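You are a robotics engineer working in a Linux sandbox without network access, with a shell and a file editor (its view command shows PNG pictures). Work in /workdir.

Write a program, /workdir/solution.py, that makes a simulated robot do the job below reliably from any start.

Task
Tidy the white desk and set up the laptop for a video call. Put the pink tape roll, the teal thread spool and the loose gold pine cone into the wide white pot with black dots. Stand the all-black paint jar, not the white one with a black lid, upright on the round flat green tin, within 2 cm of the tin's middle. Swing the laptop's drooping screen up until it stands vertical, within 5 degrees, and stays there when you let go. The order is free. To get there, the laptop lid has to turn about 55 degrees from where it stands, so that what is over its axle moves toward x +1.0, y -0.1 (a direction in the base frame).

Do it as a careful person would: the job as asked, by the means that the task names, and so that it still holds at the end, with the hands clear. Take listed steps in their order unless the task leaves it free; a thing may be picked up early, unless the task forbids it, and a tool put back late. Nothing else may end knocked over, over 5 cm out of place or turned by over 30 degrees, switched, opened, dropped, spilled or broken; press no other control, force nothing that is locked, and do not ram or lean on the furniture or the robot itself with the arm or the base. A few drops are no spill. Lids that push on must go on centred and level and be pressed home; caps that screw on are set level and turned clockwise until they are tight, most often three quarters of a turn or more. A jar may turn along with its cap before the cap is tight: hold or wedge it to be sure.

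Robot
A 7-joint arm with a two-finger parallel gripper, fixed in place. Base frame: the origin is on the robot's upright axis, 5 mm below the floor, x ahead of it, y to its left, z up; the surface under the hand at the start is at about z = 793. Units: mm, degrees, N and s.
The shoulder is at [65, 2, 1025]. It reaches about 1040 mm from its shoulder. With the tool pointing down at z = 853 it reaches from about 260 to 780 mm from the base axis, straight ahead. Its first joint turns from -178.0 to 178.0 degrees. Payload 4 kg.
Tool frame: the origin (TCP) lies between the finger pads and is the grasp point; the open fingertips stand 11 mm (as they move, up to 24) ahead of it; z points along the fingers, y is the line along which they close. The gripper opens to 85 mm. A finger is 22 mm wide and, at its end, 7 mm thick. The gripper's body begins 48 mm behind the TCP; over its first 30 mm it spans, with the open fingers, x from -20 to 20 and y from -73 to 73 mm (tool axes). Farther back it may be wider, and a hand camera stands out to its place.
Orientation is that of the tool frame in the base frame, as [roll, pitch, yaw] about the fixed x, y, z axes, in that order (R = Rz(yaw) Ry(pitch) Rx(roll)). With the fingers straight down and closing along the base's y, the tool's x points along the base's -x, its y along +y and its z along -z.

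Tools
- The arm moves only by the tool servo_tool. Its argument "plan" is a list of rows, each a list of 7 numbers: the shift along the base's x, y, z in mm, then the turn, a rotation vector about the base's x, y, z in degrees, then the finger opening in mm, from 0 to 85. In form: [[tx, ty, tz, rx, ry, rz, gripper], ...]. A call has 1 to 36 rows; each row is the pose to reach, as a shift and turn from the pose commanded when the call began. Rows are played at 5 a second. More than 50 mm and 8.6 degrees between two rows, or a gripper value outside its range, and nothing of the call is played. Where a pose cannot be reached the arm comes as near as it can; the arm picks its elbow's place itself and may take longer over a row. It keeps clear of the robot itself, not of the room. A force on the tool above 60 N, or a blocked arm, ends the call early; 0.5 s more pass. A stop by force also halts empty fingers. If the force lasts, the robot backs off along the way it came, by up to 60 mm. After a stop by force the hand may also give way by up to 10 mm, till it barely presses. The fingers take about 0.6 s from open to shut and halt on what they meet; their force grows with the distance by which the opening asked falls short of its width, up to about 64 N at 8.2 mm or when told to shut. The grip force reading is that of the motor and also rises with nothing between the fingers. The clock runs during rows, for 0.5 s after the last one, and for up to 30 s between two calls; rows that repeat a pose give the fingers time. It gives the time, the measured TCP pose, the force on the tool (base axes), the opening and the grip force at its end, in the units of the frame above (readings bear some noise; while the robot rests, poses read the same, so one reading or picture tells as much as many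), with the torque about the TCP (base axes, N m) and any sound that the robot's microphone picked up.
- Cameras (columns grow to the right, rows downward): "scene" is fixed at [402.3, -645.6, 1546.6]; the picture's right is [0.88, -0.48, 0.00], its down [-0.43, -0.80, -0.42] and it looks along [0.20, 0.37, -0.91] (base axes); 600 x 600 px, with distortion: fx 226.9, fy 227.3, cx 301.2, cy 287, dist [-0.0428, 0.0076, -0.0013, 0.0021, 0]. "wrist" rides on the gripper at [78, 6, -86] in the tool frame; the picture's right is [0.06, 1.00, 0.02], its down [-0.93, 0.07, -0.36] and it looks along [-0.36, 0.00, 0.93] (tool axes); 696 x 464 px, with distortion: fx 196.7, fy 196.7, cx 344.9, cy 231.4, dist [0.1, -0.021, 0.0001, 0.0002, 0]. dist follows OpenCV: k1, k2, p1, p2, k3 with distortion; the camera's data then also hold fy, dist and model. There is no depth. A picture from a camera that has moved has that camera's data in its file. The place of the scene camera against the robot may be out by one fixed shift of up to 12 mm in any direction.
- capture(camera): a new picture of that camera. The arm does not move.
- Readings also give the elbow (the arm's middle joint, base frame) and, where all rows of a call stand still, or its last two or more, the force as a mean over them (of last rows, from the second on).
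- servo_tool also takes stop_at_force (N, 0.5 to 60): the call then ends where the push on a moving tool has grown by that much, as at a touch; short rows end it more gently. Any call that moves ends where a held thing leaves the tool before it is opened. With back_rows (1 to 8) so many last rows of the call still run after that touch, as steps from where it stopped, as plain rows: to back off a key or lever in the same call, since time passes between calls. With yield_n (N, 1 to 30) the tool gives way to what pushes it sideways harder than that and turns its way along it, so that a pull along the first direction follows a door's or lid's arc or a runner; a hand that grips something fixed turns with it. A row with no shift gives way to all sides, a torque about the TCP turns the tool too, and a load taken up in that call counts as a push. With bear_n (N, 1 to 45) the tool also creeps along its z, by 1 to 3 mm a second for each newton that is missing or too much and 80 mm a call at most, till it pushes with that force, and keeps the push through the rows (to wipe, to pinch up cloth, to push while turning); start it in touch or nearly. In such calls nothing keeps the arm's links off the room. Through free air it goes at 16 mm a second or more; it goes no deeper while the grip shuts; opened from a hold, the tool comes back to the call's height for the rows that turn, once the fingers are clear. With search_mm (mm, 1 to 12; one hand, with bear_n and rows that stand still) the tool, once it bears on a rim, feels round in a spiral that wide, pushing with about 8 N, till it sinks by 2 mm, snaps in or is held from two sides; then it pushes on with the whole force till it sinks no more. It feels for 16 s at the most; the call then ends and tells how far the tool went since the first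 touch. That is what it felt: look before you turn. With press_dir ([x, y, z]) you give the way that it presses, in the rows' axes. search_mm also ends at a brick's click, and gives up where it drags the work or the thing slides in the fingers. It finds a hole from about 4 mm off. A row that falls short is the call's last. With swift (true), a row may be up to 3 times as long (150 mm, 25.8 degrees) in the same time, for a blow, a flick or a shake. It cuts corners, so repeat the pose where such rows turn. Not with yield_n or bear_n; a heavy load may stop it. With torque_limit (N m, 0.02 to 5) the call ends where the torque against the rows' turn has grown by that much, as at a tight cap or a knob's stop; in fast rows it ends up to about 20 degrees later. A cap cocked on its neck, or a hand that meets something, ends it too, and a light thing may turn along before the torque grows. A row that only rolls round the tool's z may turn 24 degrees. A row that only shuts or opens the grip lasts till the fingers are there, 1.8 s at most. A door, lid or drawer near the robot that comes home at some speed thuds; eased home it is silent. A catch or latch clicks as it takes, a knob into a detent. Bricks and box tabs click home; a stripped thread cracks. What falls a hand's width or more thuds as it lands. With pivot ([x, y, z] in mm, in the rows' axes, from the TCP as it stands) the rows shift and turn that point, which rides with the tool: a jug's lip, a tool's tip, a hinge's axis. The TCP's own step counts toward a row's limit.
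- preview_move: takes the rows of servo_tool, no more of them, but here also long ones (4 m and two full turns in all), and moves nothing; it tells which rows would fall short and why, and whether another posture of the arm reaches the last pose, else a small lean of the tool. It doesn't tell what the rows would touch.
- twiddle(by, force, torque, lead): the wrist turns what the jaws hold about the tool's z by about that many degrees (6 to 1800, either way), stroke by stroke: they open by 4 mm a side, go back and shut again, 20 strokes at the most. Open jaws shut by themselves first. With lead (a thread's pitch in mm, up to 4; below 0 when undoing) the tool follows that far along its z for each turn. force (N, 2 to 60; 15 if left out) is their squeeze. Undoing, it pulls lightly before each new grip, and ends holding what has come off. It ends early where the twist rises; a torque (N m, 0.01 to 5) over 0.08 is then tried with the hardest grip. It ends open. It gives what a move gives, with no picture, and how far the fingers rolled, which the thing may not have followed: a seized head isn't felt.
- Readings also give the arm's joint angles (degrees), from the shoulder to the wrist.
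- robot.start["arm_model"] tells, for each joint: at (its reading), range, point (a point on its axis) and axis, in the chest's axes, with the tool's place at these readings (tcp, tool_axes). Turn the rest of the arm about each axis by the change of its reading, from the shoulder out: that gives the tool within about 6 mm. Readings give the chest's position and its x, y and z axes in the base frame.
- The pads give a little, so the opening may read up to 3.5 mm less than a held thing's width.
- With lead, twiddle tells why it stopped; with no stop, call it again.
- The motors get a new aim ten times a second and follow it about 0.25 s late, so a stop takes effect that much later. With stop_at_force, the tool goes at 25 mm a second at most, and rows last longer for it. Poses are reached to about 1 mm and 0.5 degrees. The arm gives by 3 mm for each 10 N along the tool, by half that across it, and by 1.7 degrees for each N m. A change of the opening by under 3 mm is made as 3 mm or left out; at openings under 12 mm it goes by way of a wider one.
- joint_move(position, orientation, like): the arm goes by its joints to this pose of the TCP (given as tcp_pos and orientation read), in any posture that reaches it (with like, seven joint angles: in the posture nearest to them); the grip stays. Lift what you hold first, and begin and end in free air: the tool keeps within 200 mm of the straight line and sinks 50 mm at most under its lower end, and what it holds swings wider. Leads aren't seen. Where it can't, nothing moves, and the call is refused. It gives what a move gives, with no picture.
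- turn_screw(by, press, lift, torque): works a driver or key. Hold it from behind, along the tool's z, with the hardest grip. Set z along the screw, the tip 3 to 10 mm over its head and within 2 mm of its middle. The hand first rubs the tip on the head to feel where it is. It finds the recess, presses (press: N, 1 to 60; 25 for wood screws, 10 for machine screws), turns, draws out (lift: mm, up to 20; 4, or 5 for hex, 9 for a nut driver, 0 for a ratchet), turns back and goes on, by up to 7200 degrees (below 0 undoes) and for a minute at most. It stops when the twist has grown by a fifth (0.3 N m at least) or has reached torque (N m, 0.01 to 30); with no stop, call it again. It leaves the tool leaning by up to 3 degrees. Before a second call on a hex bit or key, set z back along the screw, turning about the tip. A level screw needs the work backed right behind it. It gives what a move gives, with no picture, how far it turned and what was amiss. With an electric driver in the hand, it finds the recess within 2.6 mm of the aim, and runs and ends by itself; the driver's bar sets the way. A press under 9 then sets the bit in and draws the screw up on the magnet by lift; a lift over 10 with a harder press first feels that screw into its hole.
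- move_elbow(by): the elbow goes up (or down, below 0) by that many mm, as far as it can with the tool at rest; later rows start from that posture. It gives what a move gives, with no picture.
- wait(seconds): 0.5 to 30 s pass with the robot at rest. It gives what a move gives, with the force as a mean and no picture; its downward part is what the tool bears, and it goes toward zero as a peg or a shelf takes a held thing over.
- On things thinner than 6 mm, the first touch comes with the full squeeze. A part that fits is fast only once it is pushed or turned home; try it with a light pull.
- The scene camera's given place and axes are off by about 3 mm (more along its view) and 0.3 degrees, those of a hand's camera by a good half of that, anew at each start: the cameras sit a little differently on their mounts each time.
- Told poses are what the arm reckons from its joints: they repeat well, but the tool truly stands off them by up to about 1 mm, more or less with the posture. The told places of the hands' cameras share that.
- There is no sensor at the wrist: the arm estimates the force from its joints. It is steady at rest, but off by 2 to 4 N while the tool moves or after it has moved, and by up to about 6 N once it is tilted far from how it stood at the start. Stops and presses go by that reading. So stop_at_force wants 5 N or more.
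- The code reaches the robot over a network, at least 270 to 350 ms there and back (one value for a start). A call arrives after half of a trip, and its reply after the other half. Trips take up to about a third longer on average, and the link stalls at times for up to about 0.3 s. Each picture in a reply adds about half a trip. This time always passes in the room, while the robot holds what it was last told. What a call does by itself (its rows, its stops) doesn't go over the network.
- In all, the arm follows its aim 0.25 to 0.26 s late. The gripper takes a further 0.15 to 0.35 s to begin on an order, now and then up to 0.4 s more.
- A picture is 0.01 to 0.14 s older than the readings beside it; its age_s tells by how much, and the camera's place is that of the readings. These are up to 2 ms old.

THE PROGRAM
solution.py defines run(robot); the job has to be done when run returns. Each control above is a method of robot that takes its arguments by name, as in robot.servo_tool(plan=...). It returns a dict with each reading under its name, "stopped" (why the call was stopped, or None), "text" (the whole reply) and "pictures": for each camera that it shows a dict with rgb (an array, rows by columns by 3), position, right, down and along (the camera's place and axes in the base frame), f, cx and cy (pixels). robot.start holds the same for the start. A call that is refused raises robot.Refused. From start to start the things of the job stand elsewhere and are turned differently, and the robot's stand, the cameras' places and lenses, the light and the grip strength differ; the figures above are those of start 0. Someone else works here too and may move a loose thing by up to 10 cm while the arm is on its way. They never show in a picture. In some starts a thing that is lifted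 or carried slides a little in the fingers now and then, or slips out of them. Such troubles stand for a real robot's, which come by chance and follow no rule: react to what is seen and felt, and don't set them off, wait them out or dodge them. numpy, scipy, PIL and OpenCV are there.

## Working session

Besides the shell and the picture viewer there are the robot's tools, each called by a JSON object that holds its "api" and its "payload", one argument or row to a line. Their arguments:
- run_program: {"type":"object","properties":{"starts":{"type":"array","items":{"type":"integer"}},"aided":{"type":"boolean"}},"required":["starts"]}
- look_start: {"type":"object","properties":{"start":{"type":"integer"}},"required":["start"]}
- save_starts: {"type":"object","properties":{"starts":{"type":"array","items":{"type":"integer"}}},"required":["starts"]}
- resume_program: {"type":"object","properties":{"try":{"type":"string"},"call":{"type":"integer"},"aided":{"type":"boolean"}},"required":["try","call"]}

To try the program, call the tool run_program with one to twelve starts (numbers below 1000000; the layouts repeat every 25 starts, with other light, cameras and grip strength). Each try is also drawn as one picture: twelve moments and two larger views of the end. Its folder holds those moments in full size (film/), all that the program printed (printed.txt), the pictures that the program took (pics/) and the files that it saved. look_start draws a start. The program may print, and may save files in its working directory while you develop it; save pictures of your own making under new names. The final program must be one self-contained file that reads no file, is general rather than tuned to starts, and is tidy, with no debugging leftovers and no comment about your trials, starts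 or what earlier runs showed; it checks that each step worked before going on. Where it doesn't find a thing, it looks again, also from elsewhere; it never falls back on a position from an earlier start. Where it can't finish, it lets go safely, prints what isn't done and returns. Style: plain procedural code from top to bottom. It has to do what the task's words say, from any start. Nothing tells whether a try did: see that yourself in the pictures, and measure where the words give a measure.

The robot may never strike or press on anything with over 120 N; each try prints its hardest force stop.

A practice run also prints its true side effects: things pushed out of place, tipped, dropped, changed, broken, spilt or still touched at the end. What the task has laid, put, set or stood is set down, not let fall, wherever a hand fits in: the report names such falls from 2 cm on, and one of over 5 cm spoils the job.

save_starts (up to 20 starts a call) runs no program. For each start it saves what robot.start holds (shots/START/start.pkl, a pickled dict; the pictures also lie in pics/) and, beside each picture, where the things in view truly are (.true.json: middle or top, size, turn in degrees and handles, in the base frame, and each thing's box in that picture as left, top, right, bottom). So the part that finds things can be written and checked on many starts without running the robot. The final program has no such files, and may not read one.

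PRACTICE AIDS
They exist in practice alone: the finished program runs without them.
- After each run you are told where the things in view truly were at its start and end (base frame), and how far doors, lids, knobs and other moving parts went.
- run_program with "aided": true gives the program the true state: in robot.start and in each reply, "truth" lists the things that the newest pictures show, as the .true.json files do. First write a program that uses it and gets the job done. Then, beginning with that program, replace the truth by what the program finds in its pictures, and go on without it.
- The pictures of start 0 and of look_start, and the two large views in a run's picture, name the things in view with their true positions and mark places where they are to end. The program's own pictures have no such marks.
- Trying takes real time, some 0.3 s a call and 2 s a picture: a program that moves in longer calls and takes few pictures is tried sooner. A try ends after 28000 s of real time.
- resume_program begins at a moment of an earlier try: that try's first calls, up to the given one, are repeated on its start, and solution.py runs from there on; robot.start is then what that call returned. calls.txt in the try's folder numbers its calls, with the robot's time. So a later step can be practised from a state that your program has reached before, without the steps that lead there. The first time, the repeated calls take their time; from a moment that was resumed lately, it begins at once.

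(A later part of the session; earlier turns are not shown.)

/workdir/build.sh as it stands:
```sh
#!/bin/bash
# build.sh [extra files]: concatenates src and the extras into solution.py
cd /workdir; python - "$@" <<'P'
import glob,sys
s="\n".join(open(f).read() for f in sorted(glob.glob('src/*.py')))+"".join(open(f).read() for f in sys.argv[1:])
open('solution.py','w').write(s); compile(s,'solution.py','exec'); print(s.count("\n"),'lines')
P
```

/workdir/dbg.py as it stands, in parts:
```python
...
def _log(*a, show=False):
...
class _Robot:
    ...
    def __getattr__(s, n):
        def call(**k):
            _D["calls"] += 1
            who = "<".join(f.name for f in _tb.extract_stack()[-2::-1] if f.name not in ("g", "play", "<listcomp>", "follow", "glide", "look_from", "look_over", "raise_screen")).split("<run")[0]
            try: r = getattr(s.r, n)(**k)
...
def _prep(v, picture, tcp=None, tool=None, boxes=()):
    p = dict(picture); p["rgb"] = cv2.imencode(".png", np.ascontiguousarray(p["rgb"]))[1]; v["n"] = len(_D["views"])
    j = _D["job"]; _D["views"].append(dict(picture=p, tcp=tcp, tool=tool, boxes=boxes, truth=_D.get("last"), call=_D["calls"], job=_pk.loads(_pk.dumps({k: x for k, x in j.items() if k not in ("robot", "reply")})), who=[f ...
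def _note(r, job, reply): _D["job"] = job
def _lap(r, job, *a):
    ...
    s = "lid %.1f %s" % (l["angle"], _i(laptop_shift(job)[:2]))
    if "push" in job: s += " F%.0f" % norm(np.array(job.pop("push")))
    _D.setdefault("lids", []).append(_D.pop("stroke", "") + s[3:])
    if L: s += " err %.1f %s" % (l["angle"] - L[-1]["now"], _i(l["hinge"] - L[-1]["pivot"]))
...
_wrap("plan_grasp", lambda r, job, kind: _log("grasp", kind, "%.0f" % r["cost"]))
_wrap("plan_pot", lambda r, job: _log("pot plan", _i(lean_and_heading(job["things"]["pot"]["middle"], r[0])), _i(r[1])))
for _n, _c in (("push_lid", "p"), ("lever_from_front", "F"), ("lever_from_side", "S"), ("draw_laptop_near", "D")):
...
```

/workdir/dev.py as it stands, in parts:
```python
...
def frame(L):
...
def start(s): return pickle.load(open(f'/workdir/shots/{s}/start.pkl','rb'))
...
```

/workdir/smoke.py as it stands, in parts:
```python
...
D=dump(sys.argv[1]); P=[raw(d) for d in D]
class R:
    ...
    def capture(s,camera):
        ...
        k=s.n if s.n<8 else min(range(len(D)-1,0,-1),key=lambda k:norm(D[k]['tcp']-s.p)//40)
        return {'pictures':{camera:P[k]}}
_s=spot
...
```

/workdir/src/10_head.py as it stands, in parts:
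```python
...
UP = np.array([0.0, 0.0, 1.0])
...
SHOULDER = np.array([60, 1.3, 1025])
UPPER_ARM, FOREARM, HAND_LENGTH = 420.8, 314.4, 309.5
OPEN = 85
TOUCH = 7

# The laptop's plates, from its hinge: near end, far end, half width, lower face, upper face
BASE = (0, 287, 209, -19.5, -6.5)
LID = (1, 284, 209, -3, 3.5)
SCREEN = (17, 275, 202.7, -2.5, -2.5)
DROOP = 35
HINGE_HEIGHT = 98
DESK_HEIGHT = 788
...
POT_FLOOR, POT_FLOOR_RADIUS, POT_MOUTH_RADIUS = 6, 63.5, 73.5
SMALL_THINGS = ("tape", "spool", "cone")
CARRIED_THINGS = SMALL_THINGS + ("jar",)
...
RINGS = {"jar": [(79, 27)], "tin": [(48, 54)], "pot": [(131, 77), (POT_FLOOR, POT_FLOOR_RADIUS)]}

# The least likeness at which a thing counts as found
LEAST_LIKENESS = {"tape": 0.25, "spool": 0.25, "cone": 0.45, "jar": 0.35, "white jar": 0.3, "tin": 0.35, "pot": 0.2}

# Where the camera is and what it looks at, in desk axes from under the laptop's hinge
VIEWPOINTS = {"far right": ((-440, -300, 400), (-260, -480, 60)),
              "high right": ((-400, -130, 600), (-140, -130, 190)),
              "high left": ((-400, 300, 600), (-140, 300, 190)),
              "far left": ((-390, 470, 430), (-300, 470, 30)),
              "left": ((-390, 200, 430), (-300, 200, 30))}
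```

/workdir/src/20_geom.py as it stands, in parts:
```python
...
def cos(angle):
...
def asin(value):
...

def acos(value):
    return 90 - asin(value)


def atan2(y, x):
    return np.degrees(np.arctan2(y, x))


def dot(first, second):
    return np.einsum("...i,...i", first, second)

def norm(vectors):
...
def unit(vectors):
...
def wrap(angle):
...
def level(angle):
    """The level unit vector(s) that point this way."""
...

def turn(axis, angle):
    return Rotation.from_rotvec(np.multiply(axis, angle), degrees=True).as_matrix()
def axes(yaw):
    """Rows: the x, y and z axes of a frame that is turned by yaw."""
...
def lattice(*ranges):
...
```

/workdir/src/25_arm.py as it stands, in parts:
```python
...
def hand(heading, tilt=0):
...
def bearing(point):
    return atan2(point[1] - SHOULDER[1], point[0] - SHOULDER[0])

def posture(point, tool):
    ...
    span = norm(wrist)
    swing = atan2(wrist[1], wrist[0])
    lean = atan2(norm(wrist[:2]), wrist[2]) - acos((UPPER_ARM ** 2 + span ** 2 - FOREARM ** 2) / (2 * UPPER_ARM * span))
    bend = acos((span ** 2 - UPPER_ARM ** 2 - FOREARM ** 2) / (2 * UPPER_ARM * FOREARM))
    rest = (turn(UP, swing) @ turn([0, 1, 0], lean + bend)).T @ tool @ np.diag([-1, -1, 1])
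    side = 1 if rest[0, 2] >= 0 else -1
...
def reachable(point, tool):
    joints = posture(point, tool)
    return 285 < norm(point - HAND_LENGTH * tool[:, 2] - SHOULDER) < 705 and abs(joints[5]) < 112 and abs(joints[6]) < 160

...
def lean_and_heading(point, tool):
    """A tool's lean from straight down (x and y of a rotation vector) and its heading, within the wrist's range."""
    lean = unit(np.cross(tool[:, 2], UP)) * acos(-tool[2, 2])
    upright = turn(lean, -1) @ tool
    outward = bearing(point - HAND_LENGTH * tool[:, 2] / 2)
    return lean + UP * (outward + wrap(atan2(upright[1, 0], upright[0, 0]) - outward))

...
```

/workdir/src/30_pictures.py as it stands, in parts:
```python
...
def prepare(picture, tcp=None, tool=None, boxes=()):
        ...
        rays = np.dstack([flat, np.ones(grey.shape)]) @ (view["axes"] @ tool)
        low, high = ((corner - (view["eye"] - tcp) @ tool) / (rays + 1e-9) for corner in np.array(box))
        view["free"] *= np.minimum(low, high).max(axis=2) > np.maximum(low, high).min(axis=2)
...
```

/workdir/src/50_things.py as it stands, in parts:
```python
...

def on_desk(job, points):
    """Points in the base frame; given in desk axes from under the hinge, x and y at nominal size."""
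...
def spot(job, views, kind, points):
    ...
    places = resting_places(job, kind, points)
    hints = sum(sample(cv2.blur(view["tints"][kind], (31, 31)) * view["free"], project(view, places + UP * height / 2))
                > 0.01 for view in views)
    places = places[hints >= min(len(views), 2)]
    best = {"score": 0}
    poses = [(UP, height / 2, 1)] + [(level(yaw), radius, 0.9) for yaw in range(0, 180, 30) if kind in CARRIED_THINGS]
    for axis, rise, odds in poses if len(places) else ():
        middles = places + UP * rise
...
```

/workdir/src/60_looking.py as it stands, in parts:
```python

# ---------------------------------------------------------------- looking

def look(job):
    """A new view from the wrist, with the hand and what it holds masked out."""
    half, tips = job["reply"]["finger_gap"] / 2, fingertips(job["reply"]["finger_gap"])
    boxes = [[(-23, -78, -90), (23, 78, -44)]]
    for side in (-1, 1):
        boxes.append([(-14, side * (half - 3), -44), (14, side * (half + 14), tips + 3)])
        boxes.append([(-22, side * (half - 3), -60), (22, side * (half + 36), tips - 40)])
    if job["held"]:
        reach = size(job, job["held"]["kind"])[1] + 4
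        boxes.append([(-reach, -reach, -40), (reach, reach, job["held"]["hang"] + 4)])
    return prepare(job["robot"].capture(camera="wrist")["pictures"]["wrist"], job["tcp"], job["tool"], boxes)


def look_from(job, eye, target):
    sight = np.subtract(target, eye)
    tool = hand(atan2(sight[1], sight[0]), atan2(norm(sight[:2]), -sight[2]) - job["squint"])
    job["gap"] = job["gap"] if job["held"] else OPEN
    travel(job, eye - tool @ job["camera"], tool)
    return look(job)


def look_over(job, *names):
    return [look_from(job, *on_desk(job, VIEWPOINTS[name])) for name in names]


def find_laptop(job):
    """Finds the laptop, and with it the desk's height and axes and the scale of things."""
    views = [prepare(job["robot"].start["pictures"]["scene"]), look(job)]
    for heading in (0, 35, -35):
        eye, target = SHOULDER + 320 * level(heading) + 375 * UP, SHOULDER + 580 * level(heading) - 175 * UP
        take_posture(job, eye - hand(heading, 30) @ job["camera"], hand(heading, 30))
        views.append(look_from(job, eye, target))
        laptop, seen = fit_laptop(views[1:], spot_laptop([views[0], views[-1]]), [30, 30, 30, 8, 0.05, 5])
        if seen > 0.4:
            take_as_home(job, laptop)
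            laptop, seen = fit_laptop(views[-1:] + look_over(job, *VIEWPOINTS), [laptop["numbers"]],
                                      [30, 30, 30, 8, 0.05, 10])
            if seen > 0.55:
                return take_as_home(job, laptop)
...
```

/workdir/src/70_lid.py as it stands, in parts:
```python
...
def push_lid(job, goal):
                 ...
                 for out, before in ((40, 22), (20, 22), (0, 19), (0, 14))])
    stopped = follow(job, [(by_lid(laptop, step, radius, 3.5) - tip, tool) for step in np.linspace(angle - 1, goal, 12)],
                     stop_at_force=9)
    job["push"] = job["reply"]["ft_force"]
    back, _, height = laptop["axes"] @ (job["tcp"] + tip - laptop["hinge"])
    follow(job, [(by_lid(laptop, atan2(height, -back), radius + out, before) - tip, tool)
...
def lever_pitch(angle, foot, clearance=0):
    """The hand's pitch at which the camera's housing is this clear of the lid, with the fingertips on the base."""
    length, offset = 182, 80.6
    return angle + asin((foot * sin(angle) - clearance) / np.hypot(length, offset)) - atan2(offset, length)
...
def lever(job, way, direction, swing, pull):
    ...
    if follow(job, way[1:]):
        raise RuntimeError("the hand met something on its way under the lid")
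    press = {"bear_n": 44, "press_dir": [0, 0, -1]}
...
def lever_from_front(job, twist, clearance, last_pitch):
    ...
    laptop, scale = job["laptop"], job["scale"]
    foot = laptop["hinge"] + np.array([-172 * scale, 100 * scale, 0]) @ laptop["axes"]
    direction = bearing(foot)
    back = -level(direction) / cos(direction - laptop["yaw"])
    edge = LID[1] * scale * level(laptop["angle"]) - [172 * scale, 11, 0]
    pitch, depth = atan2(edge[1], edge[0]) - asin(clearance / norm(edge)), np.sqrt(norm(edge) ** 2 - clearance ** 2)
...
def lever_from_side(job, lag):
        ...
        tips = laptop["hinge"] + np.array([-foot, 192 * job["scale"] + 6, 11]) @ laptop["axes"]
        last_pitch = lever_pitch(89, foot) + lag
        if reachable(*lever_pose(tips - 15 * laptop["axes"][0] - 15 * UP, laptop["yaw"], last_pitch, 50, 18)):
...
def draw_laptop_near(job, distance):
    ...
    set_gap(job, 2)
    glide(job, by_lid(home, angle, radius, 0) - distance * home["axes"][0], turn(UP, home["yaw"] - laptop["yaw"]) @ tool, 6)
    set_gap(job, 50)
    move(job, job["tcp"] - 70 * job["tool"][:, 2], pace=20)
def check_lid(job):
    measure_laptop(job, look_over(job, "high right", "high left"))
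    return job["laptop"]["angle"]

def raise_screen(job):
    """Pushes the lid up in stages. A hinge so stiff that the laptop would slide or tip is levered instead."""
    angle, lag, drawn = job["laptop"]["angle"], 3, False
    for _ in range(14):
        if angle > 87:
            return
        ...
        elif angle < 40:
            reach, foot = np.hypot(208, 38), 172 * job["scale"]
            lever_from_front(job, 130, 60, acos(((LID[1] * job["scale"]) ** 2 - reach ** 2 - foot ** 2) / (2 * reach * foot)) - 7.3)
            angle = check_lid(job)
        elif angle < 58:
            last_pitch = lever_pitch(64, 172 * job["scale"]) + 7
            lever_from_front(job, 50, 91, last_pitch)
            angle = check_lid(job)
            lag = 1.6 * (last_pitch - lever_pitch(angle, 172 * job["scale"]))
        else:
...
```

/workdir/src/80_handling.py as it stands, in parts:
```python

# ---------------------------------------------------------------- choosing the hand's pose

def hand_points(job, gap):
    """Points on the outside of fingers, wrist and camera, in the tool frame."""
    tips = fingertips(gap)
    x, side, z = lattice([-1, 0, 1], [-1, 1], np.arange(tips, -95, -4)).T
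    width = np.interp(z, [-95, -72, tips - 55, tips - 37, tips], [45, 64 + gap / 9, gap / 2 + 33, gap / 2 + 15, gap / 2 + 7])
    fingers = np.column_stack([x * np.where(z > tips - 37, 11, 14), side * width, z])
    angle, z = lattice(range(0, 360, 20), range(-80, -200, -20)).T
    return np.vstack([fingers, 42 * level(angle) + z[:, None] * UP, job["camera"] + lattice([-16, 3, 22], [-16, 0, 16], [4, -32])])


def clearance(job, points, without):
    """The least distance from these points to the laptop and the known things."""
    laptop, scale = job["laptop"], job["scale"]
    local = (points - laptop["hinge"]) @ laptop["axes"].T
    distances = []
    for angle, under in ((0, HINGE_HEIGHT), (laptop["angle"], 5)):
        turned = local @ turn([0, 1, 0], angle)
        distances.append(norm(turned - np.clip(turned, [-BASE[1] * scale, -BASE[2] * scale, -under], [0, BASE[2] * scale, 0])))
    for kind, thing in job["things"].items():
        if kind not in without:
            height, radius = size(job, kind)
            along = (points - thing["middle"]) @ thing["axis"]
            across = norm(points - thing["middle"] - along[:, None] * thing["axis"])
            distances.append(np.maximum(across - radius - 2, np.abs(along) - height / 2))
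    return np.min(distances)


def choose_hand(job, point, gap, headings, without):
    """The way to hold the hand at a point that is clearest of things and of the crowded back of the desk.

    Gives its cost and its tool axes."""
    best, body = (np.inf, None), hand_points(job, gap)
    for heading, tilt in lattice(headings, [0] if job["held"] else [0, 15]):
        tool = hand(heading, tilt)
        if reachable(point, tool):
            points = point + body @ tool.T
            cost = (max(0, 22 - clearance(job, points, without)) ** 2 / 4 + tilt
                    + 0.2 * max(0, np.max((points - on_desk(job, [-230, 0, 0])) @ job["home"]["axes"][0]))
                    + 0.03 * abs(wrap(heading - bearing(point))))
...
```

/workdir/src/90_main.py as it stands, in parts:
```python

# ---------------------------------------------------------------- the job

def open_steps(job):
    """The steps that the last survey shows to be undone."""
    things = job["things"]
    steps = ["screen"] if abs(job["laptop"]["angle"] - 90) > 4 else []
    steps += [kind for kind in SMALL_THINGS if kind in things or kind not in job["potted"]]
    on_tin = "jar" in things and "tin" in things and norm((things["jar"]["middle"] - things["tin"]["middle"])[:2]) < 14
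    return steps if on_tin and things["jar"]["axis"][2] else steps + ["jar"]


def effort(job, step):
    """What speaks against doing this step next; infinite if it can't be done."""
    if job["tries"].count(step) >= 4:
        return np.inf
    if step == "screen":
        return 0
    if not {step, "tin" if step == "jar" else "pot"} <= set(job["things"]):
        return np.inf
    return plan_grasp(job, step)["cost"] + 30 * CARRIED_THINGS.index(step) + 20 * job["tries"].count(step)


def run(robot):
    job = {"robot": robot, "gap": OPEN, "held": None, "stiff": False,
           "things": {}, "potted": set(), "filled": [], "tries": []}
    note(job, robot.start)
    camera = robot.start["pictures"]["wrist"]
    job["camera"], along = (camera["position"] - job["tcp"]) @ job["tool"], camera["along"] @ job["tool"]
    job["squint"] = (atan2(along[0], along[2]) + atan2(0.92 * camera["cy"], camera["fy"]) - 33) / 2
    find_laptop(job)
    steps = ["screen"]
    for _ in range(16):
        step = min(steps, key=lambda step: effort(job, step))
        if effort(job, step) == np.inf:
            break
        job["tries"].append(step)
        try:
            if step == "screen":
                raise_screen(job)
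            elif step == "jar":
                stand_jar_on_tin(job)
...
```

```bash
cd /workdir && cp -r src src_v1 && cat > ed.py <<'E'
def sub(f,a,b):
    f='/workdir/'+f; s=open(f).read(); assert s.count(a)==1,(f,a,s.count(a)); open(f,'w').write(s.replace(a,b))
E
python - <<'E'
from ed import sub
sub('src/10_head.py','''
# The least likeness at which a thing counts as found
''','''LEAST_RING_SHARE = {"jar": 0.62, "tin": 0.62, "pot": 0.45}

# The least likeness at which a thing counts as found
''')
sub('src/10_head.py','''              "left": ((-390, 200, 430), (-300, 200, 30))}
''','''              "left": ((-390, 200, 430), (-300, 200, 30))}

# Shifts of the camera from the viewpoints, to look again from elsewhere
ASIDES = ((0, 0, 0), (-50, 80, -70), (-20, -110, -50))

# Strips of the desk: from y, to y, and the viewpoints that see them
STRIPS = {"left": (90, 620, ("high right", "high left", "far left", "left")),
          "middle": (-220, 90, ("high right", "high left", "left")),
          "right": (-700, -220, ("far right", "high right"))}
''')
sub('src/50_things.py','''    hints = sum(sample(cv2.blur(view["tints"][kind], (31, 31)) * view["free"], project(view, places + UP * height / 2))
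                > 0.01 for view in views)
    places = places[hints >= min(len(views), 2)]
    best = {"score": 0}
    poses = [(UP, height / 2, 1)] + [(level(yaw), radius, 0.9) for yaw in range(0, 180, 30) if kind in CARRIED_THINGS]
''','''    best, poses = {"score": 0}, [(UP, height / 2, 1)]
    if kind != "pot":
        hints = [sample(cv2.blur(view["tints"][kind], (31, 31)) * view["free"], project(view, places + UP * height / 2))
                 for view in views]
        places = places[np.sum(np.array(hints) > 0.01, axis=0) >= min(len(views), 2)]
    if kind in CARRIED_THINGS:
        poses += [(level(yaw), radius, 0.9) for yaw in range(0, 360 if kind == "jar" else 180, 20)]
''')
open('src/60_looking.py','w').write('''
# ---------------------------------------------------------------- looking

def look(job):
    """A new view from the wrist, with the hand and what it holds masked out."""
    half, tips = job["reply"]["finger_gap"] / 2, fingertips(job["reply"]["finger_gap"])
    boxes = [[(-23, -78, -90), (23, 78, -44)]]
    for side in (-1, 1):
        boxes.append([(-14, side * (half - 3), -44), (14, side * (half + 14), tips + 3)])
        boxes.append([(-22, side * (half - 3), -60), (22, side * (half + 36), tips - 40)])
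    if job["held"]:
        reach = size(job, job["held"]["kind"])[1] + 4
        boxes.append([(-reach, -reach, -40), (reach, reach, job["held"]["hang"] + 4)])
    return prepare(job["robot"].capture(camera="wrist")["pictures"]["wrist"], job["tcp"], job["tool"], boxes)


def look_from(job, eye, target):
    sight = target - eye
    tool = hand(atan2(sight[1], sight[0]), atan2(norm(sight[:2]), -sight[2]) - job["squint"])
    job["gap"] = OPEN
    travel(job, eye - tool @ job["camera"], tool)
    return look(job)


def look_over(job, names):
    return [look_from(job, *on_desk(job, np.add(VIEWPOINTS[name], job["aside"]))) for name in names]


def take_as_home(job, laptop):
    """Notes where the laptop first stood; that gives the desk's axes and height and the scale of things."""
    job["home"] = job["laptop"] = laptop
    job["scale"], job["desk"] = laptop["scale"], laptop["hinge"][2] - HINGE_HEIGHT * laptop["scale"]


def find_laptop(job):
    """Looks for the laptop from high above, then measures it from all the viewpoints."""
    views = [prepare(job["robot"].start["pictures"]["scene"]), look(job)]
    for heading in (0, 35, -35):
        eye, target = SHOULDER + 320 * level(heading) + 375 * UP, SHOULDER + 580 * level(heading) - 175 * UP
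        take_posture(job, eye - hand(heading, 30) @ job["camera"], hand(heading, 30))
        views.append(look_from(job, eye, target))
        laptop, seen = fit_laptop(views[1:], spot_laptop([views[0], views[-1]]), [30, 30, 30, 8, 0.05, 5])
        if seen > 0.4:
            take_as_home(job, laptop)
            laptop, seen = fit_laptop(views[-1:] + look_over(job, VIEWPOINTS), [laptop["numbers"]],
                                      [30, 30, 30, 8, 0.05, 10], (20, 16, 12, 8, 5, 3, 2))
            if seen > 0.55:
                take_as_home(job, laptop)
                return
    raise RuntimeError("the laptop wasn't found")


def measure_laptop(job, views):
    """Takes the laptop's place, and then the exact angle of its lid; gives whether it could."""
    guesses = [[*job["laptop"]["numbers"][:5], angle] for angle in range(30, 101, 7)]
    laptop, _ = fit_laptop(views, guesses, [25, 15, 1, 4, 0.003, 8])
    guesses = [[*laptop["numbers"][:5], angle] for angle in np.arange(26, 104, 1.5)]
    laptop, seen = fit_laptop(views, guesses, [8, 8, 1, 2, 0.003, 2], (3, 2))
    if seen > 0.5:
        job["laptop"] = laptop
    return seen > 0.5


def find(job, views, kind, points):
    """Notes where a thing is, or forgets it if it isn't at any of these points."""
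    job["things"].pop(kind, None)
    thing = spot(job, views, kind, points)
    if thing["score"] > LEAST_LIKENESS[kind] * (1.3 if kind in job["potted"] else 1):
        job["things"][kind] = thing
    return kind in job["things"]


def fit_rings(job, views, kind):
    """Finds the exact place of an upright thing from its round edges; gives the share of them that was seen."""
    heights, radii = np.repeat(RINGS[kind], 48, axis=0).T[:, :, None] * job["scale"]
    outward = level(7.5 * np.arange(len(radii)))

    def outline(numbers, _eye):
        points = numbers[:3] + numbers[3] * radii * outward + (heights - size(job, kind)[0] / 2) * UP
        return points, np.cross(UP, outward), outward, np.ones(len(points))

    thing = job["things"][kind]
    fits = [fit_outline(views, "colour", outline, [*(thing["middle"] + shift), 1], [8, 8, 1, 0.01], (8, 5, 3, 2))
            for shift in lattice([-6, 0, 6], [-6, 0, 6], [0])]
    numbers, seen = max(fits, key=lambda fit: fit[1])
    if seen > LEAST_RING_SHARE[kind]:
        job["things"][kind] = dict(thing, middle=numbers[:3])
    return seen


def search_strips(job, kind, strips):
    """Looks for a thing in the last survey's views, strip by strip."""
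    for strip in strips:
        first, last, names = STRIPS[strip]
        views = [job["views"][name] for name in names]
        if find(job, views, kind, on_desk(job, lattice(range(-470, 0, 10), range(first, last, 10), [0]))):
            if kind in RINGS and upright(job["things"][kind]):
                fit_rings(job, views, kind)
            return


def apart(job, first, second):
    """The level distance between two things; infinite if one of them wasn't found."""
    things = job["things"]
    return norm((things[first]["middle"] - things[second]["middle"])[:2]) if {first, second} <= set(things) else np.inf


def survey(job):
    """Looks over the whole desk and finds everything anew; looks into the pot for what is missing."""
    job["views"] = dict(zip(VIEWPOINTS, look_over(job, VIEWPOINTS)))
    measure_laptop(job, [job["views"]["high right"], job["views"]["high left"]])
    search_strips(job, "pot", ["right"])
    for kind in ("tin", "jar", "white jar"):
        search_strips(job, kind, ["left"])
    for kind in SMALL_THINGS:
        search_strips(job, kind, STRIPS)
    missing = set(SMALL_THINGS) - set(job["things"]) - job["potted"]
    if missing and "pot" in job["things"]:
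        pot = job["things"]["pot"]["middle"]
        views = [look_from(job, pot + 310 * UP - 30 * level(bearing(pot)), pot)]
        for kind in missing:
            find(job, views, kind, pot + lattice(range(-56, 57, 7), range(-56, 57, 7), [0]))
        look_over(job, ["far right"])
    for kind in set(SMALL_THINGS) & set(job["things"]):
        job["potted"].discard(kind)
        if apart(job, kind, "pot") < POT_FLOOR_RADIUS * job["scale"]:
            job["potted"].add(kind)


def look_closely(job, kind):
    """Checks from close by that a thing is still where it was seen, and takes its exact place."""
    views, before = [look(job)], job["things"][kind]
    if kind in RINGS and upright(before):
        found = fit_rings(job, views, kind) > LEAST_RING_SHARE[kind]
    else:
        found = find(job, views, kind, before["middle"] + lattice(range(-20, 21, 5), range(-20, 21, 5), [0]))
    if not found or norm((job["things"][kind]["middle"] - before["middle"])[:2]) > 18:
        raise RuntimeError(f"the {kind} is no longer where it was seen")
''')
sub('src/50_things.py','''def on_desk(job, points):''','''def upright(thing):
    return thing["axis"][2] > 0.5


def on_desk(job, points):''')
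sub('src/25_arm.py','''    upright = turn(lean, -1) @ tool
''','''    straight = turn(lean, -1) @ tool
''')
sub('src/25_arm.py','atan2(upright[1, 0], upright[0, 0])','heading_of(straight[:, 0])')
sub('src/25_arm.py','return atan2(point[1] - SHOULDER[1], point[0] - SHOULDER[0])','return heading_of(point - SHOULDER)')
sub('src/25_arm.py','swing = atan2(wrist[1], wrist[0])','swing = heading_of(wrist)')
sub('src/60_looking.py','hand(atan2(sight[1], sight[0]),','hand(heading_of(sight),')
sub('src/20_geom.py','''def turn(axis, angle):''','''def heading_of(vector):
    return atan2(vector[1], vector[0])


def at_level(point, height):
    return np.array([point[0], point[1], height])


def turn(axis, angle):''')
sub('src/70_lid.py','''    job["push"] = job["reply"]["ft_force"]
''','')
sub('src/70_lid.py','''        raise RuntimeError("the hand met''','''        glide(job, *way[0], 15)
        raise RuntimeError("the hand met''')
sub('src/70_lid.py','''    measure_laptop(job, look_over(job, "high right", "high left"))
''','''    if not measure_laptop(job, look_over(job, ["high right", "high left"])):
        raise RuntimeError("the laptop can't be made out")
''')
sub('src/70_lid.py','lever_pitch(89, foot)','lever_pitch(88, foot)')
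sub('src/70_lid.py','if angle > 87:','if angle > 86.7:')
open('src/80_handling.py','w').write('''
# ---------------------------------------------------------------- choosing the hand's pose

def hand_points(job, gap):
    """Points on the outside of fingers, wrist and camera, in the tool frame."""
    tips = fingertips(gap)
    x, side, z = lattice([-1, 0, 1], [-1, 1], np.arange(tips, -95, -4)).T
    width = np.interp(z, [-95, -72, tips - 55, tips - 37, tips],
                      [45, 64 + gap / 9, gap / 2 + 33, gap / 2 + 15, gap / 2 + 7])
    fingers = np.column_stack([x * np.where(z > tips - 37, 11, 14), side * width, z])
    angle, z = lattice(range(0, 360, 20), range(-80, -200, -20)).T
    camera = job["camera"] + lattice([-16, 3, 22], [-16, 0, 16], [4, -32])
    return np.vstack([fingers, 42 * level(angle) + z[:, None] * UP, camera])


def clearance(job, points, without):
    """The least distance from these points to the laptop and the known things."""
    laptop, length, half_width = job["laptop"], BASE[1] * job["scale"], BASE[2] * job["scale"]
    local = (points - laptop["hinge"]) @ laptop["axes"].T
    distances = []
    for angle, under in ((0, HINGE_HEIGHT), (laptop["angle"], 5)):
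        turned = local @ turn([0, 1, 0], angle)
        distances.append(norm(turned - np.clip(turned, [-length, -half_width, -under], [0, half_width, 0])))
    for kind, thing in job["things"].items():
        if kind not in without:
            height, radius = size(job, kind)
            along = (points - thing["middle"]) @ thing["axis"]
            across = norm(points - thing["middle"] - along[:, None] * thing["axis"])
            distances.append(np.maximum(across - radius - 2, np.abs(along) - height / 2))
    return np.min(distances)


def clutter(job, points):
    """The share of these points through which no view sees the bare desk."""
    bare = [sample(view["tints"]["desk"], project(view, points)) for view in job["views"].values()]
    return 1 - np.max(bare, axis=0).mean()


def choose_hand(job, point, gap, choices, without):
    """Of these headings and tilts, the one that is clearest of things and of the crowded back of the desk.

    Gives its cost and its tool axes."""
    best, body = (np.inf, None), hand_points(job, gap)
    for heading, tilt in choices:
        tool = hand(heading, tilt)
        if reachable(point, tool):
            points = point + body @ tool.T
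            cost = (max(0, 22 - clearance(job, points, without)) ** 2 / 4
                    + 40 * clutter(job, points[body[:, 2] > -30])
                    + 0.2 * max(0, np.max((points - on_desk(job, [-230, 0, 0])) @ job["home"]["axes"][0]))
                    + 0.03 * abs(wrap(heading - bearing(point))) + min(abs(tilt), 15))
            best = min(best, (cost, tool), key=lambda choice: choice[0])
    return best


def plan_grasp(job, kind):
    """How to take a thing. Its hang is the height of the TCP over its foot, its level that in the base frame.

    A jar that lies is taken aslant, so that a quarter turn of the hand stands it up."""
    thing, (height, radius) = job["things"][kind], size(job, kind)
    along = heading_of(thing["axis"])
    if upright(thing):
        ground, choices = thing["middle"][2] - height / 2, lattice(range(0, 360, 10), [0, 15])
        tips = {"tape": 3, "spool": height - 26, "cone": 10, "jar": height - 50}[kind]
    elif kind == "jar":
        ground, tips = thing["middle"][2] - radius, radius - 16
        choices = [(along + 180, 45), (along + 180, 60), (along, -30), (along, -40)]
    else:
        ground, tips = thing["middle"][2] - radius, max(radius - 13, 3)
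        choices = lattice([along, along + 180], [0, 15, 30])
    hang, gap = tips + fingertips(2 * radius), min(2 * radius + (24 if kind == "cone" else 20), OPEN)
    cost, tool = choose_hand(job, at_level(thing["middle"], ground + hang), gap, choices, [kind])
    return {"kind": kind, "cost": cost, "tool": tool, "level": ground + hang, "hang": hang, "gap": gap}


def plan_pot(job, blocked):
    """How to bring the held thing lowest into the pot, away from the blocked spots.

    Gives the tool axes, and the TCP's place from the pot's middle."""
    scale, pot = job["scale"], job["things"]["pot"]["middle"]
    rim, radius = size(job, "pot")[0] / 2, size(job, job["held"]["kind"])[1]
    radii = np.array([POT_FLOOR_RADIUS, POT_MOUTH_RADIUS, POT_MOUTH_RADIUS + 8]) * scale
    sole = radius * level(np.arange(0, 360, 30)) + UP * job["held"]["hang"]
    body = np.vstack([sole, hand_points(job, job["reply"]["finger_gap"] + RELEASE)])
    favourite = bearing(pot) + {"tape": -15, "spool": 45, "cone": -45}[job["held"]["kind"]]
    best = (np.inf, None, None)
    for heading, tilt, ahead in lattice(bearing(pot) + np.arange(-60, 61, 15), range(0, 36, 4), range(-40, 41, 4)):
        tool = hand(heading, tilt)
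        points = ahead * level(heading) + body @ tool.T
        wall = np.interp(norm(points[:, :2]) + 4, radii, [POT_FLOOR * scale - rim, rim, rim + 8])
        offset = ahead * level(heading) + UP * np.max(wall - points[:, 2])
        cost = (offset[2] + tool[2, 2] * job["held"]["hang"] + 0.1 * tilt + 0.05 * abs(heading - favourite)
                + sum(max(0, 40 - norm((offset - other)[:2])) for other in blocked))
        if cost < best[0] and reachable(pot + offset, tool) and reachable(pot + offset + 2 * rim * UP, tool):
            best = (cost, tool, offset)
    if best[1] is None:
        raise RuntimeError("the pot is out of reach")
    return best[1:]


# ---------------------------------------------------------------- handling things

def holding(job):
    return job["reply"]["grip_force"] > 8 and job["reply"]["finger_gap"] > job["gap"] + 1


def check_hold(job):
    if not holding(job):
        raise RuntimeError("it isn't in the fingers")


def pick_up(job, kind):
    """Takes a thing from above, after a last look at it from close by."""
    grasp = plan_grasp(job, kind)
    tool, radius, was_upright = grasp["tool"], size(job, kind)[1], upright(job["things"][kind])
    retreat = tool[:, 2] / tool[2, 2] * max(job["desk"] + 125 - grasp["level"], 75)
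    hover = at_level(job["things"][kind]["middle"], grasp["level"]) + retreat
    travel(job, hover + 100 * UP, tool)
    move(job, hover, tool)
    look_closely(job, kind)
    point = at_level(job["things"][kind]["middle"], grasp["level"])
    job["gap"] = grasp["gap"]
    move(job, point + retreat, tool)
    if grasp["hang"] < fingertips(2 * radius) + 6:
        if not 1.5 < feel(job, point - 16 * UP) < 21:
            raise RuntimeError("the fingers didn't find the ground beside it")
        move(job, at_level(point, job["tcp"][2] - fingertips(job["gap"]) + grasp["hang"]), tool, pace=3)
    elif feel(job, point) > 4:
        raise RuntimeError("the fingers met something on their way down")
    for gap in np.arange(2 * radius - 6, radius / 2, -4):
        set_gap(job, gap)
        if job["reply"]["grip_force"] > 32 or job["reply"]["finger_gap"] > gap + 7:
            break
    check_hold(job)
    job["held"] = dict(grasp, point=job["tcp"])
    move(job, job["tcp"] + 30 * unit(retreat if was_upright else UP), pace=15)
    check_hold(job)


def release(job, wider, height):
    """Opens the fingers by this much and lifts them straight to this height."""
    job["held"] = None
    set_gap(job, job["reply"]["finger_gap"] + wider)
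    glide(job, at_level(job["tcp"], max(height, job["tcp"][2])), job["tool"], 15)


def carry_to_pot(job, tool, height):
    """Carries the held thing low over the laptop's base to where the camera sees the pot's rim."""
    laptop = job["laptop"]
    if (job["tcp"] - laptop["hinge"]) @ laptop["axes"][1] > 0:
        tops = [thing["middle"][2] + size(job, kind)[0] / 2 for kind, thing in job["things"].items() if kind != "pot"]
        low = max(laptop["hinge"][2], *tops) + job["held"]["hang"] + 22
        before = max(BASE[1] * job["scale"] - 70, LID[1] * job["scale"] * cos(laptop["angle"]) + 130)
        move(job, at_level(job["tcp"], low), pace=25)
        move(job, at_level(by_lid(laptop, 0, before, 0), low), hand(laptop["yaw"] - 30), pace=30)
    else:
        move(job, at_level(job["tcp"], height), pace=25)
    move(job, at_level(job["things"]["pot"]["middle"] - 75 * level(heading_of(tool[:, 0])), height), tool, pace=30)


def put_in_pot(job, kind):
    """Lowers a thing into the pot as far as the hand fits; tries another spot if it meets something."""
    pick_up(job, kind)
    height, blocked = job["desk"] + job["held"]["hang"] + size(job, "pot")[0] + 30, []
    carry_to_pot(job, plan_pot(job, blocked)[0], height)
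    look_closely(job, "pot")
    pot = job["things"]["pot"]["middle"]
    for _ in range(3):
        tool, offset = plan_pot(job, blocked)
        move(job, at_level(job["tcp"], height), pace=20)
        move(job, at_level(pot + offset, height), tool, pace=20)
        check_hold(job)
        short = feel(job, pot + offset)
        check_hold(job)
        if short < 30:
            break
        blocked.append(offset)
    if job["tcp"][2] > height - 65:
        raise RuntimeError("it didn't go into the pot")
    if short > 2:
        move(job, job["tcp"] + 4 * UP)
    release(job, RELEASE, height + 20)
    set_gap(job, OPEN)
    job["potted"].add(kind)


def stand_jar_on_tin(job):
    jar = job["things"]["jar"]
    pick_up(job, "jar")
    up = jar["axis"] @ job["held"]["tool"]
    rise = UP * (size(job, "tin")[0] / 2 + (job["held"]["hang"] if upright(jar) else size(job, "jar")[0] / 2))
    point = job["things"]["tin"]["middle"] + rise
    tool = choose_hand(job, point, OPEN, lattice(range(0, 360, 10), [atan2(up[0], -up[2])]), ["jar", "tin"])[1]
    if tool is None:
        raise RuntimeError("the tin is out of reach")
    move(job, at_level(job["tcp"], point[2] + 40), pace=20)
    move(job, at_level(point - 25 * tool[:, 0] - 50 * tool[:, 2], point[2] + 40), tool, pace=20)
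    look_closely(job, "tin")
    point = job["things"]["tin"]["middle"] + rise
    move(job, point + 30 * UP, tool, pace=10)
    if feel(job, point - 12 * UP) < 2:
        raise RuntimeError("it found nothing to stand on")
    release(job, 18, point[2] + 110)


def let_go(job):
    """Puts back what the hand still holds and lifts the hand clear."""
    held = job["held"]
    if held and holding(job):
        height = job["desk"] + size(job, "pot")[0] + held["hang"] + 20
        glide(job, at_level(job["tcp"], height), job["tool"], 20)
        glide(job, at_level(held["point"], height), held["tool"], 30)
        feel(job, at_level(job["tcp"], held["point"][2] - 10))
    release(job, RELEASE, job["desk"] + 230)
''')
sub('src/10_head.py','''OPEN = 85
TOUCH = 7
''','''OPEN, RELEASE = 85, 8
TOUCH = 7
''')
open('src/90_main.py','w').write('''
# ---------------------------------------------------------------- the job

def open_steps(job):
    """The steps that the last survey shows to be undone."""
    steps = [] if job["laptop"] and abs(job["laptop"]["angle"] - 90) < 4.3 else ["screen"]
    steps += [kind for kind in SMALL_THINGS if kind not in job["potted"]]
    return steps if apart(job, "jar", "tin") < 14 and upright(job["things"]["jar"]) else steps + ["jar"]


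def effort(job, step):
    """What speaks against doing this step next; infinite if it can't be done."""
    if job["tries"].count(step) >= (3 if step == "screen" else 6):
        return np.inf
    if step == "screen":
        return -1
    if not {step, "tin" if step == "jar" else "pot"} <= set(job["things"]):
        return np.inf
    return plan_grasp(job, step)["cost"] + 30 * CARRIED_THINGS.index(step) + 20 * job["tries"].count(step)


def next_step(job):
    """The easiest of the open steps, or None if none can be done."""
    least, step = min([(effort(job, step), step) for step in open_steps(job)], default=(np.inf, None))
    return step if least < np.inf else None


def attempt(job, step):
    job["tries"].append(step)
    try:
        if step == "screen":
            raise_screen(job)
        elif step == "jar":
            stand_jar_on_tin(job)
        else:
            put_in_pot(job, step)
    except (RuntimeError, job["robot"].Refused) as trouble:
        print(f"Trouble with the {step}: {trouble}")
        let_go(job)


def tidy(job):
    """Does step after step, each checked by a survey. When no step is left to try, it looks from elsewhere."""
    asides = list(ASIDES[1:])
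    while open_steps(job):
        step = next_step(job)
        if step:
            attempt(job, step)
        elif asides:
            job["aside"] = asides.pop(0)
        else:
            return
        survey(job)


def run(robot):
    job = {"robot": robot, "gap": OPEN, "held": None, "laptop": None, "stiff": False, "aside": ASIDES[0],
           "things": {}, "potted": set(), "tries": []}
    note(job, robot.start)
    camera = robot.start["pictures"]["wrist"]
    job["camera"], along = (camera["position"] - job["tcp"]) @ job["tool"], camera["along"] @ job["tool"]
    job["squint"] = (atan2(along[0], along[2]) + atan2(0.92 * camera["cy"], camera["fy"]) - 33) / 2
    try:
        find_laptop(job)
        tidy(job)
    except (RuntimeError, robot.Refused) as trouble:
        print(f"Gave up: {trouble}")
    steps = open_steps(job)
    print("Not done: " + ", ".join(steps) if steps else "All done.")
''')
sub('dbg.py','if k not in ("robot", "reply")','if k not in ("robot", "reply", "views")')
sub('dbg.py','''    if "push" in job: s += " F%.0f" % norm(np.array(job.pop("push")))
''','')
sub('dbg.py','lambda r, job: _log("pot plan"','lambda r, job, b: _log("pot plan"')
sub('dbg.py','.split("<run")[0]','.split("<run")[0].split("<tidy")[0].split("<attempt")[0]')
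E
python smoke.py start228 2>&1 | tail -30; awk 'length>120{print FILENAME": "FNR}' src/*.py
```

```text
    return [look_from(job, *on_desk(job, np.add(VIEWPOINTS[name], job["aside"]))) for name in names]
            ~~~~~~~~~^^^^^^^^^^^^^^^^^^^^^^^^^^^^^^^^^^^^^^^^^^^^^^^^^^^^^^^^^^^^
  File "/workdir/src/60_looking.py", line 22, in look_from
    return look(job)
  File "/workdir/src/60_looking.py", line 14, in look
    return prepare(job["robot"].capture(camera="wrist")["pictures"]["wrist"], job["tcp"], job["tool"], boxes)
  File "/workdir/src/30_pictures.py", line 46, in prepare
    bright = np.float32(np.percentile(grey[view["free"] > 0], 93) + 1)
                        ~~~~~~~~~~~~~^^^^^^^^^^^^^^^^^^^^^^^^^^^^
    return _quantile_unchecked(
        a, q, axis, out, overwrite_input, method, keepdims, weights)
    return _ureduce(a,
                    func=_quantile_ureduce_func,
    ...<5 lines>...
                    overwrite_input=overwrite_input,
                    method=method)
    r = func(a, **kwargs)
    result = _quantile(arr,
                       quantiles=q,
    ...<2 lines>...
                       out=out,
                       weights=wgt)
    slices_having_nans = np.isnan(arr[-1, ...])
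                                  ~~~^^^^^^^^^
IndexError: index -1 is out of bounds for axis 0 with size 0
src/25_arm.py: 33
src/70_lid.py: 24
src/70_lid.py: 101
src/70_lid.py: 129
```

```bash
cd /workdir && python - <<'E'
from ed import sub
sub('smoke.py',"        return {'pictures':{camera:P[k]}}","""        p=dict(P[k])
        if s.n>=8 and norm(D[k]['tcp']-s.p)>50:
            T=s.R@D[k]['tool'].T; p.update(position=s.p+T@(p['position']-D[k]['tcp']),**{n:T@p[n] for n in('right','down','along')})
        return {'pictures':{camera:p}}""")
sub('src/60_looking.py','< POT_FLOOR_RADIUS * job["scale"]:','< size(job, "pot")[1]:')
sub('src/80_handling.py','job["desk"] + 125 - grasp["level"]','job["desk"] + 155 - grasp["level"]')
sub('src/80_handling.py','hover + 100 * UP','hover + 70 * UP')
sub('src/80_handling.py','''        if reachable(point, tool):
            points = point + body @ tool.T
            cost = (max(0, 22 - clearance(job, points, without)) ** 2 / 4
''','''        points = point + body @ tool.T
        room = clearance(job, points, without)
        if room > -6 and reachable(point, tool):
            cost = (max(0, 22 - room) ** 2 / 4
''')
sub('src/25_arm.py','''    lean = atan2(norm(wrist[:2]), wrist[2]) - acos((UPPER_ARM ** 2 + span ** 2 - FOREARM ** 2) / (2 * UPPER_ARM * span))
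    bend = acos((span ** 2 - UPPER_ARM ** 2 - FOREARM ** 2) / (2 * UPPER_ARM * FOREARM))
''','''    lean = atan2(norm(wrist[:2]), wrist[2]) - corner(UPPER_ARM, span, FOREARM)
    bend = 180 - corner(UPPER_ARM, FOREARM, span)
''')
sub('src/20_geom.py','''def acos(value):
    return 90 - asin(value)


''','')
sub('src/20_geom.py','''def dot(first, second):''','''def corner(first, second, opposite):
    """The angle between two sides of a triangle."""
    return 90 - asin((first ** 2 + second ** 2 - opposite ** 2) / (2 * first * second))


def dot(first, second):''')
sub('src/25_arm.py','acos(-tool[2, 2])','(90 + asin(tool[2, 2]))')
sub('src/30_pictures.py','''((corner - (view["eye"] - tcp) @ tool) / (rays + 1e-9) for corner in np.array(box))''','''((end - (view["eye"] - tcp) @ tool) / (rays + 1e-9) for end in np.array(box))''')
sub('src/70_lid.py','''    stopped = follow(job, [(by_lid(laptop, step, radius, 3.5) - tip, tool) for step in np.linspace(angle - 1, goal, 12)],
                     stop_at_force=9)
''','''    arc = [(by_lid(laptop, step, radius, 3.5) - tip, tool) for step in np.linspace(angle - 1, goal, 12)]
    stopped = follow(job, arc, stop_at_force=9)
''')
sub('src/70_lid.py','''    glide(job, by_lid(home, angle, radius, 0) - distance * home["axes"][0], turn(UP, home["yaw"] - laptop["yaw"]) @ tool, 6)
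''','''    square = turn(UP, home["yaw"] - laptop["yaw"]) @ tool
    glide(job, by_lid(home, angle, radius, 0) - distance * home["axes"][0], square, 6)
''')
sub('src/70_lid.py','''            reach, foot = np.hypot(208, 38), 172 * job["scale"]
            lever_from_front(job, 130, 60, acos(((LID[1] * job["scale"]) ** 2 - reach ** 2 - foot ** 2) / (2 * reach * foot)) - 7.3)
''','''            lever_from_front(job, 130, 60, 172.7 - corner(WRIST_LEVER, palm_rest, LID[1] * job["scale"]))
''')
sub('src/70_lid.py','lever_pitch(64, 172 * job["scale"])','lever_pitch(64, palm_rest)')
sub('src/70_lid.py','lever_pitch(angle, 172 * job["scale"])','lever_pitch(angle, palm_rest)')
sub('src/70_lid.py','''    angle, lag, drawn = job["laptop"]["angle"], 3, False
''','''    angle, palm_rest, lag, drawn = job["laptop"]["angle"], PALM_REST * job["scale"], 3, False
''')
sub('src/70_lid.py','np.array([-172 * scale, 100 * scale, 0])','np.array([-PALM_REST, 100, 0]) * scale')
sub('src/70_lid.py','[172 * scale, 11, 0]','[PALM_REST * scale, 11, 0]')
sub('src/70_lid.py','length, offset = 182, 80.6','length, offset = HOUSING_LEVER')
sub('src/10_head.py','''DROOP = 35
''','''PALM_REST = 172
DROOP = 35
''')
sub('src/10_head.py','''TOUCH = 7
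''','''TOUCH = 7

# From the shut fingertips to the wrist's rim, and to the corner of the camera's housing (along the hand, across it)
WRIST_LEVER = 211.4
HOUSING_LEVER = (182, 80.6)
''')
E
python smoke.py start228 2>&1 | tail -30 | cut -c1-200; awk 'length>120{print FILENAME": "FNR}' src/*.py; ./build.sh dbg.py
```

```text
Traceback (most recent call last):
  File "/workdir/smoke.py", line 37, in <module>
    t0=time.time(); run(R()); print(time.time()-t0)
                        ~^^
  File "/workdir/smoke.py", line 8, in __init__
    s.p,s.R,s.g=D[1]['tcp'],D[1]['tool'],85.; s.start=dict(s.rep(),pictures={'scene':P[0],'wrist':P[1]}); s.n=0
                                                           ~~~~~^^
  File "/workdir/smoke.py", line 9, in rep
    def rep(s,stop=None): return {'tcp_pos':s.p,'orientation':Rotation.from_matrix(s.R).as_euler('xyz',degrees=True),'finger_gap':min(85,s.g+4),'grip_force':40,'ft_force':[0,0,0],'joint angles':list(p
                                                                                                                                                                                                       ~
  File "/workdir/src/25_arm.py", line 28, in posture
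    side * acos(rest[2, 2]), -atan2(side * rest[2, 1], -side * rest[2, 0])])
           ^^^^
NameError: name 'acos' is not defined. Did you mean: 'cos'?
src/25_arm.py: 33
1165 lines
```

```bash
cd /workdir && python - <<'E'
from ed import sub
sub('src/20_geom.py','''def atan2(y, x):''','''def acos(value):
    return 90 - asin(value)


def atan2(y, x):''')
sub('src/20_geom.py','90 - asin((first','acos((first')
sub('src/25_arm.py','(90 + asin(tool[2, 2]))','acos(-tool[2, 2])')
sub('src/25_arm.py','''    joints = posture(point, tool)
    return 285 < norm(point - HAND_LENGTH * tool[:, 2] - SHOULDER) < 705 and''','''    joints, span = posture(point, tool), norm(point - HAND_LENGTH * tool[:, 2] - SHOULDER)
    return 285 < span < 705 and''')
E
python smoke.py start228 2>&1 | tail -30 | cut -c1-200; awk 'length>120{print FILENAME": "FNR}' src/*.py; ./build.sh dbg.py
```

```text
pot {'middle': array([695.8, -78.8, 854.6]), 'axis': array([0., 0., 1.]), 'score': np.float64(0.1422400766879726)} 0.2s
tin {'middle': array([ 98.9, 480. , 813.4]), 'axis': array([0., 0., 1.]), 'score': np.float64(0.07184521990298652)} 0.1s
jar {'middle': array([261.5, 585.8, 821.7]), 'axis': array([-0.9, -0.3, -0. ]), 'score': np.float64(0.26622046790934495)} 2.4s
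white jar {'middle': array([233.7, 551.3, 828.6]), 'axis': array([0., 0., 1.]), 'score': np.float64(0.1201508214992061)} 0.1s
tape {'score': 0} 0.0s
tape {'score': 0} 0.0s
tape {'score': 0} 0.0s
spool {'score': 0} 0.0s
spool {'score': 0} 0.0s
spool {'score': 0} 0.0s
cone {'middle': array([ 24.5, 620.1, 813.4]), 'axis': array([0.5, 0.9, 0. ]), 'score': np.float64(0.06926149184462244)} 1.0s
cone {'score': 0} 0.0s
cone {'score': 0} 0.0s
pot {'middle': array([ 849.3, -181.8,  854.6]), 'axis': array([0., 0., 1.]), 'score': np.float64(0.20197300037835178)} 0.2s
tin {'middle': array([147.9, 274.9, 813.4]), 'axis': array([0., 0., 1.]), 'score': np.float64(0.115964388914501)} 0.1s
jar {'middle': array([174.8, 441.8, 821.7]), 'axis': array([-0.8, -0.6, -0. ]), 'score': np.float64(0.25735170839929744)} 2.7s
white jar {'middle': array([464.8, 551.9, 828.6]), 'axis': array([0., 0., 1.]), 'score': np.float64(0.16350507470431663)} 0.1s
tape {'score': 0} 0.0s
tape {'score': 0} 0.0s
tape {'score': 0} 0.0s
spool {'score': 0} 0.0s
spool {'score': 0} 0.0s
spool {'score': 0} 0.0s
cone {'middle': array([197.6, 217.6, 813.4]), 'axis': array([-0.8,  0.6, -0. ]), 'score': np.float64(0.16881912198010193)} 1.4s
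cone {'middle': array([291.6, 126.4, 813.4]), 'axis': array([0.8, 0.6, 0. ]), 'score': np.float64(0.1326698748830083)} 0.7s
cone {'middle': array([1096.4, -153.1,  813.4]), 'axis': array([-0.2,  1. , -0. ]), 'score': np.float64(0.09949470506774956)} 0.5s
unreachable [ 770.8 -158.5 1063.7] [-12.6  52.3   0.   23.4   0.1  87.2  -0.4]
spool {'score': 0} 0.0s
Not done: spool, jar
30.550844192504883
1169 lines
```

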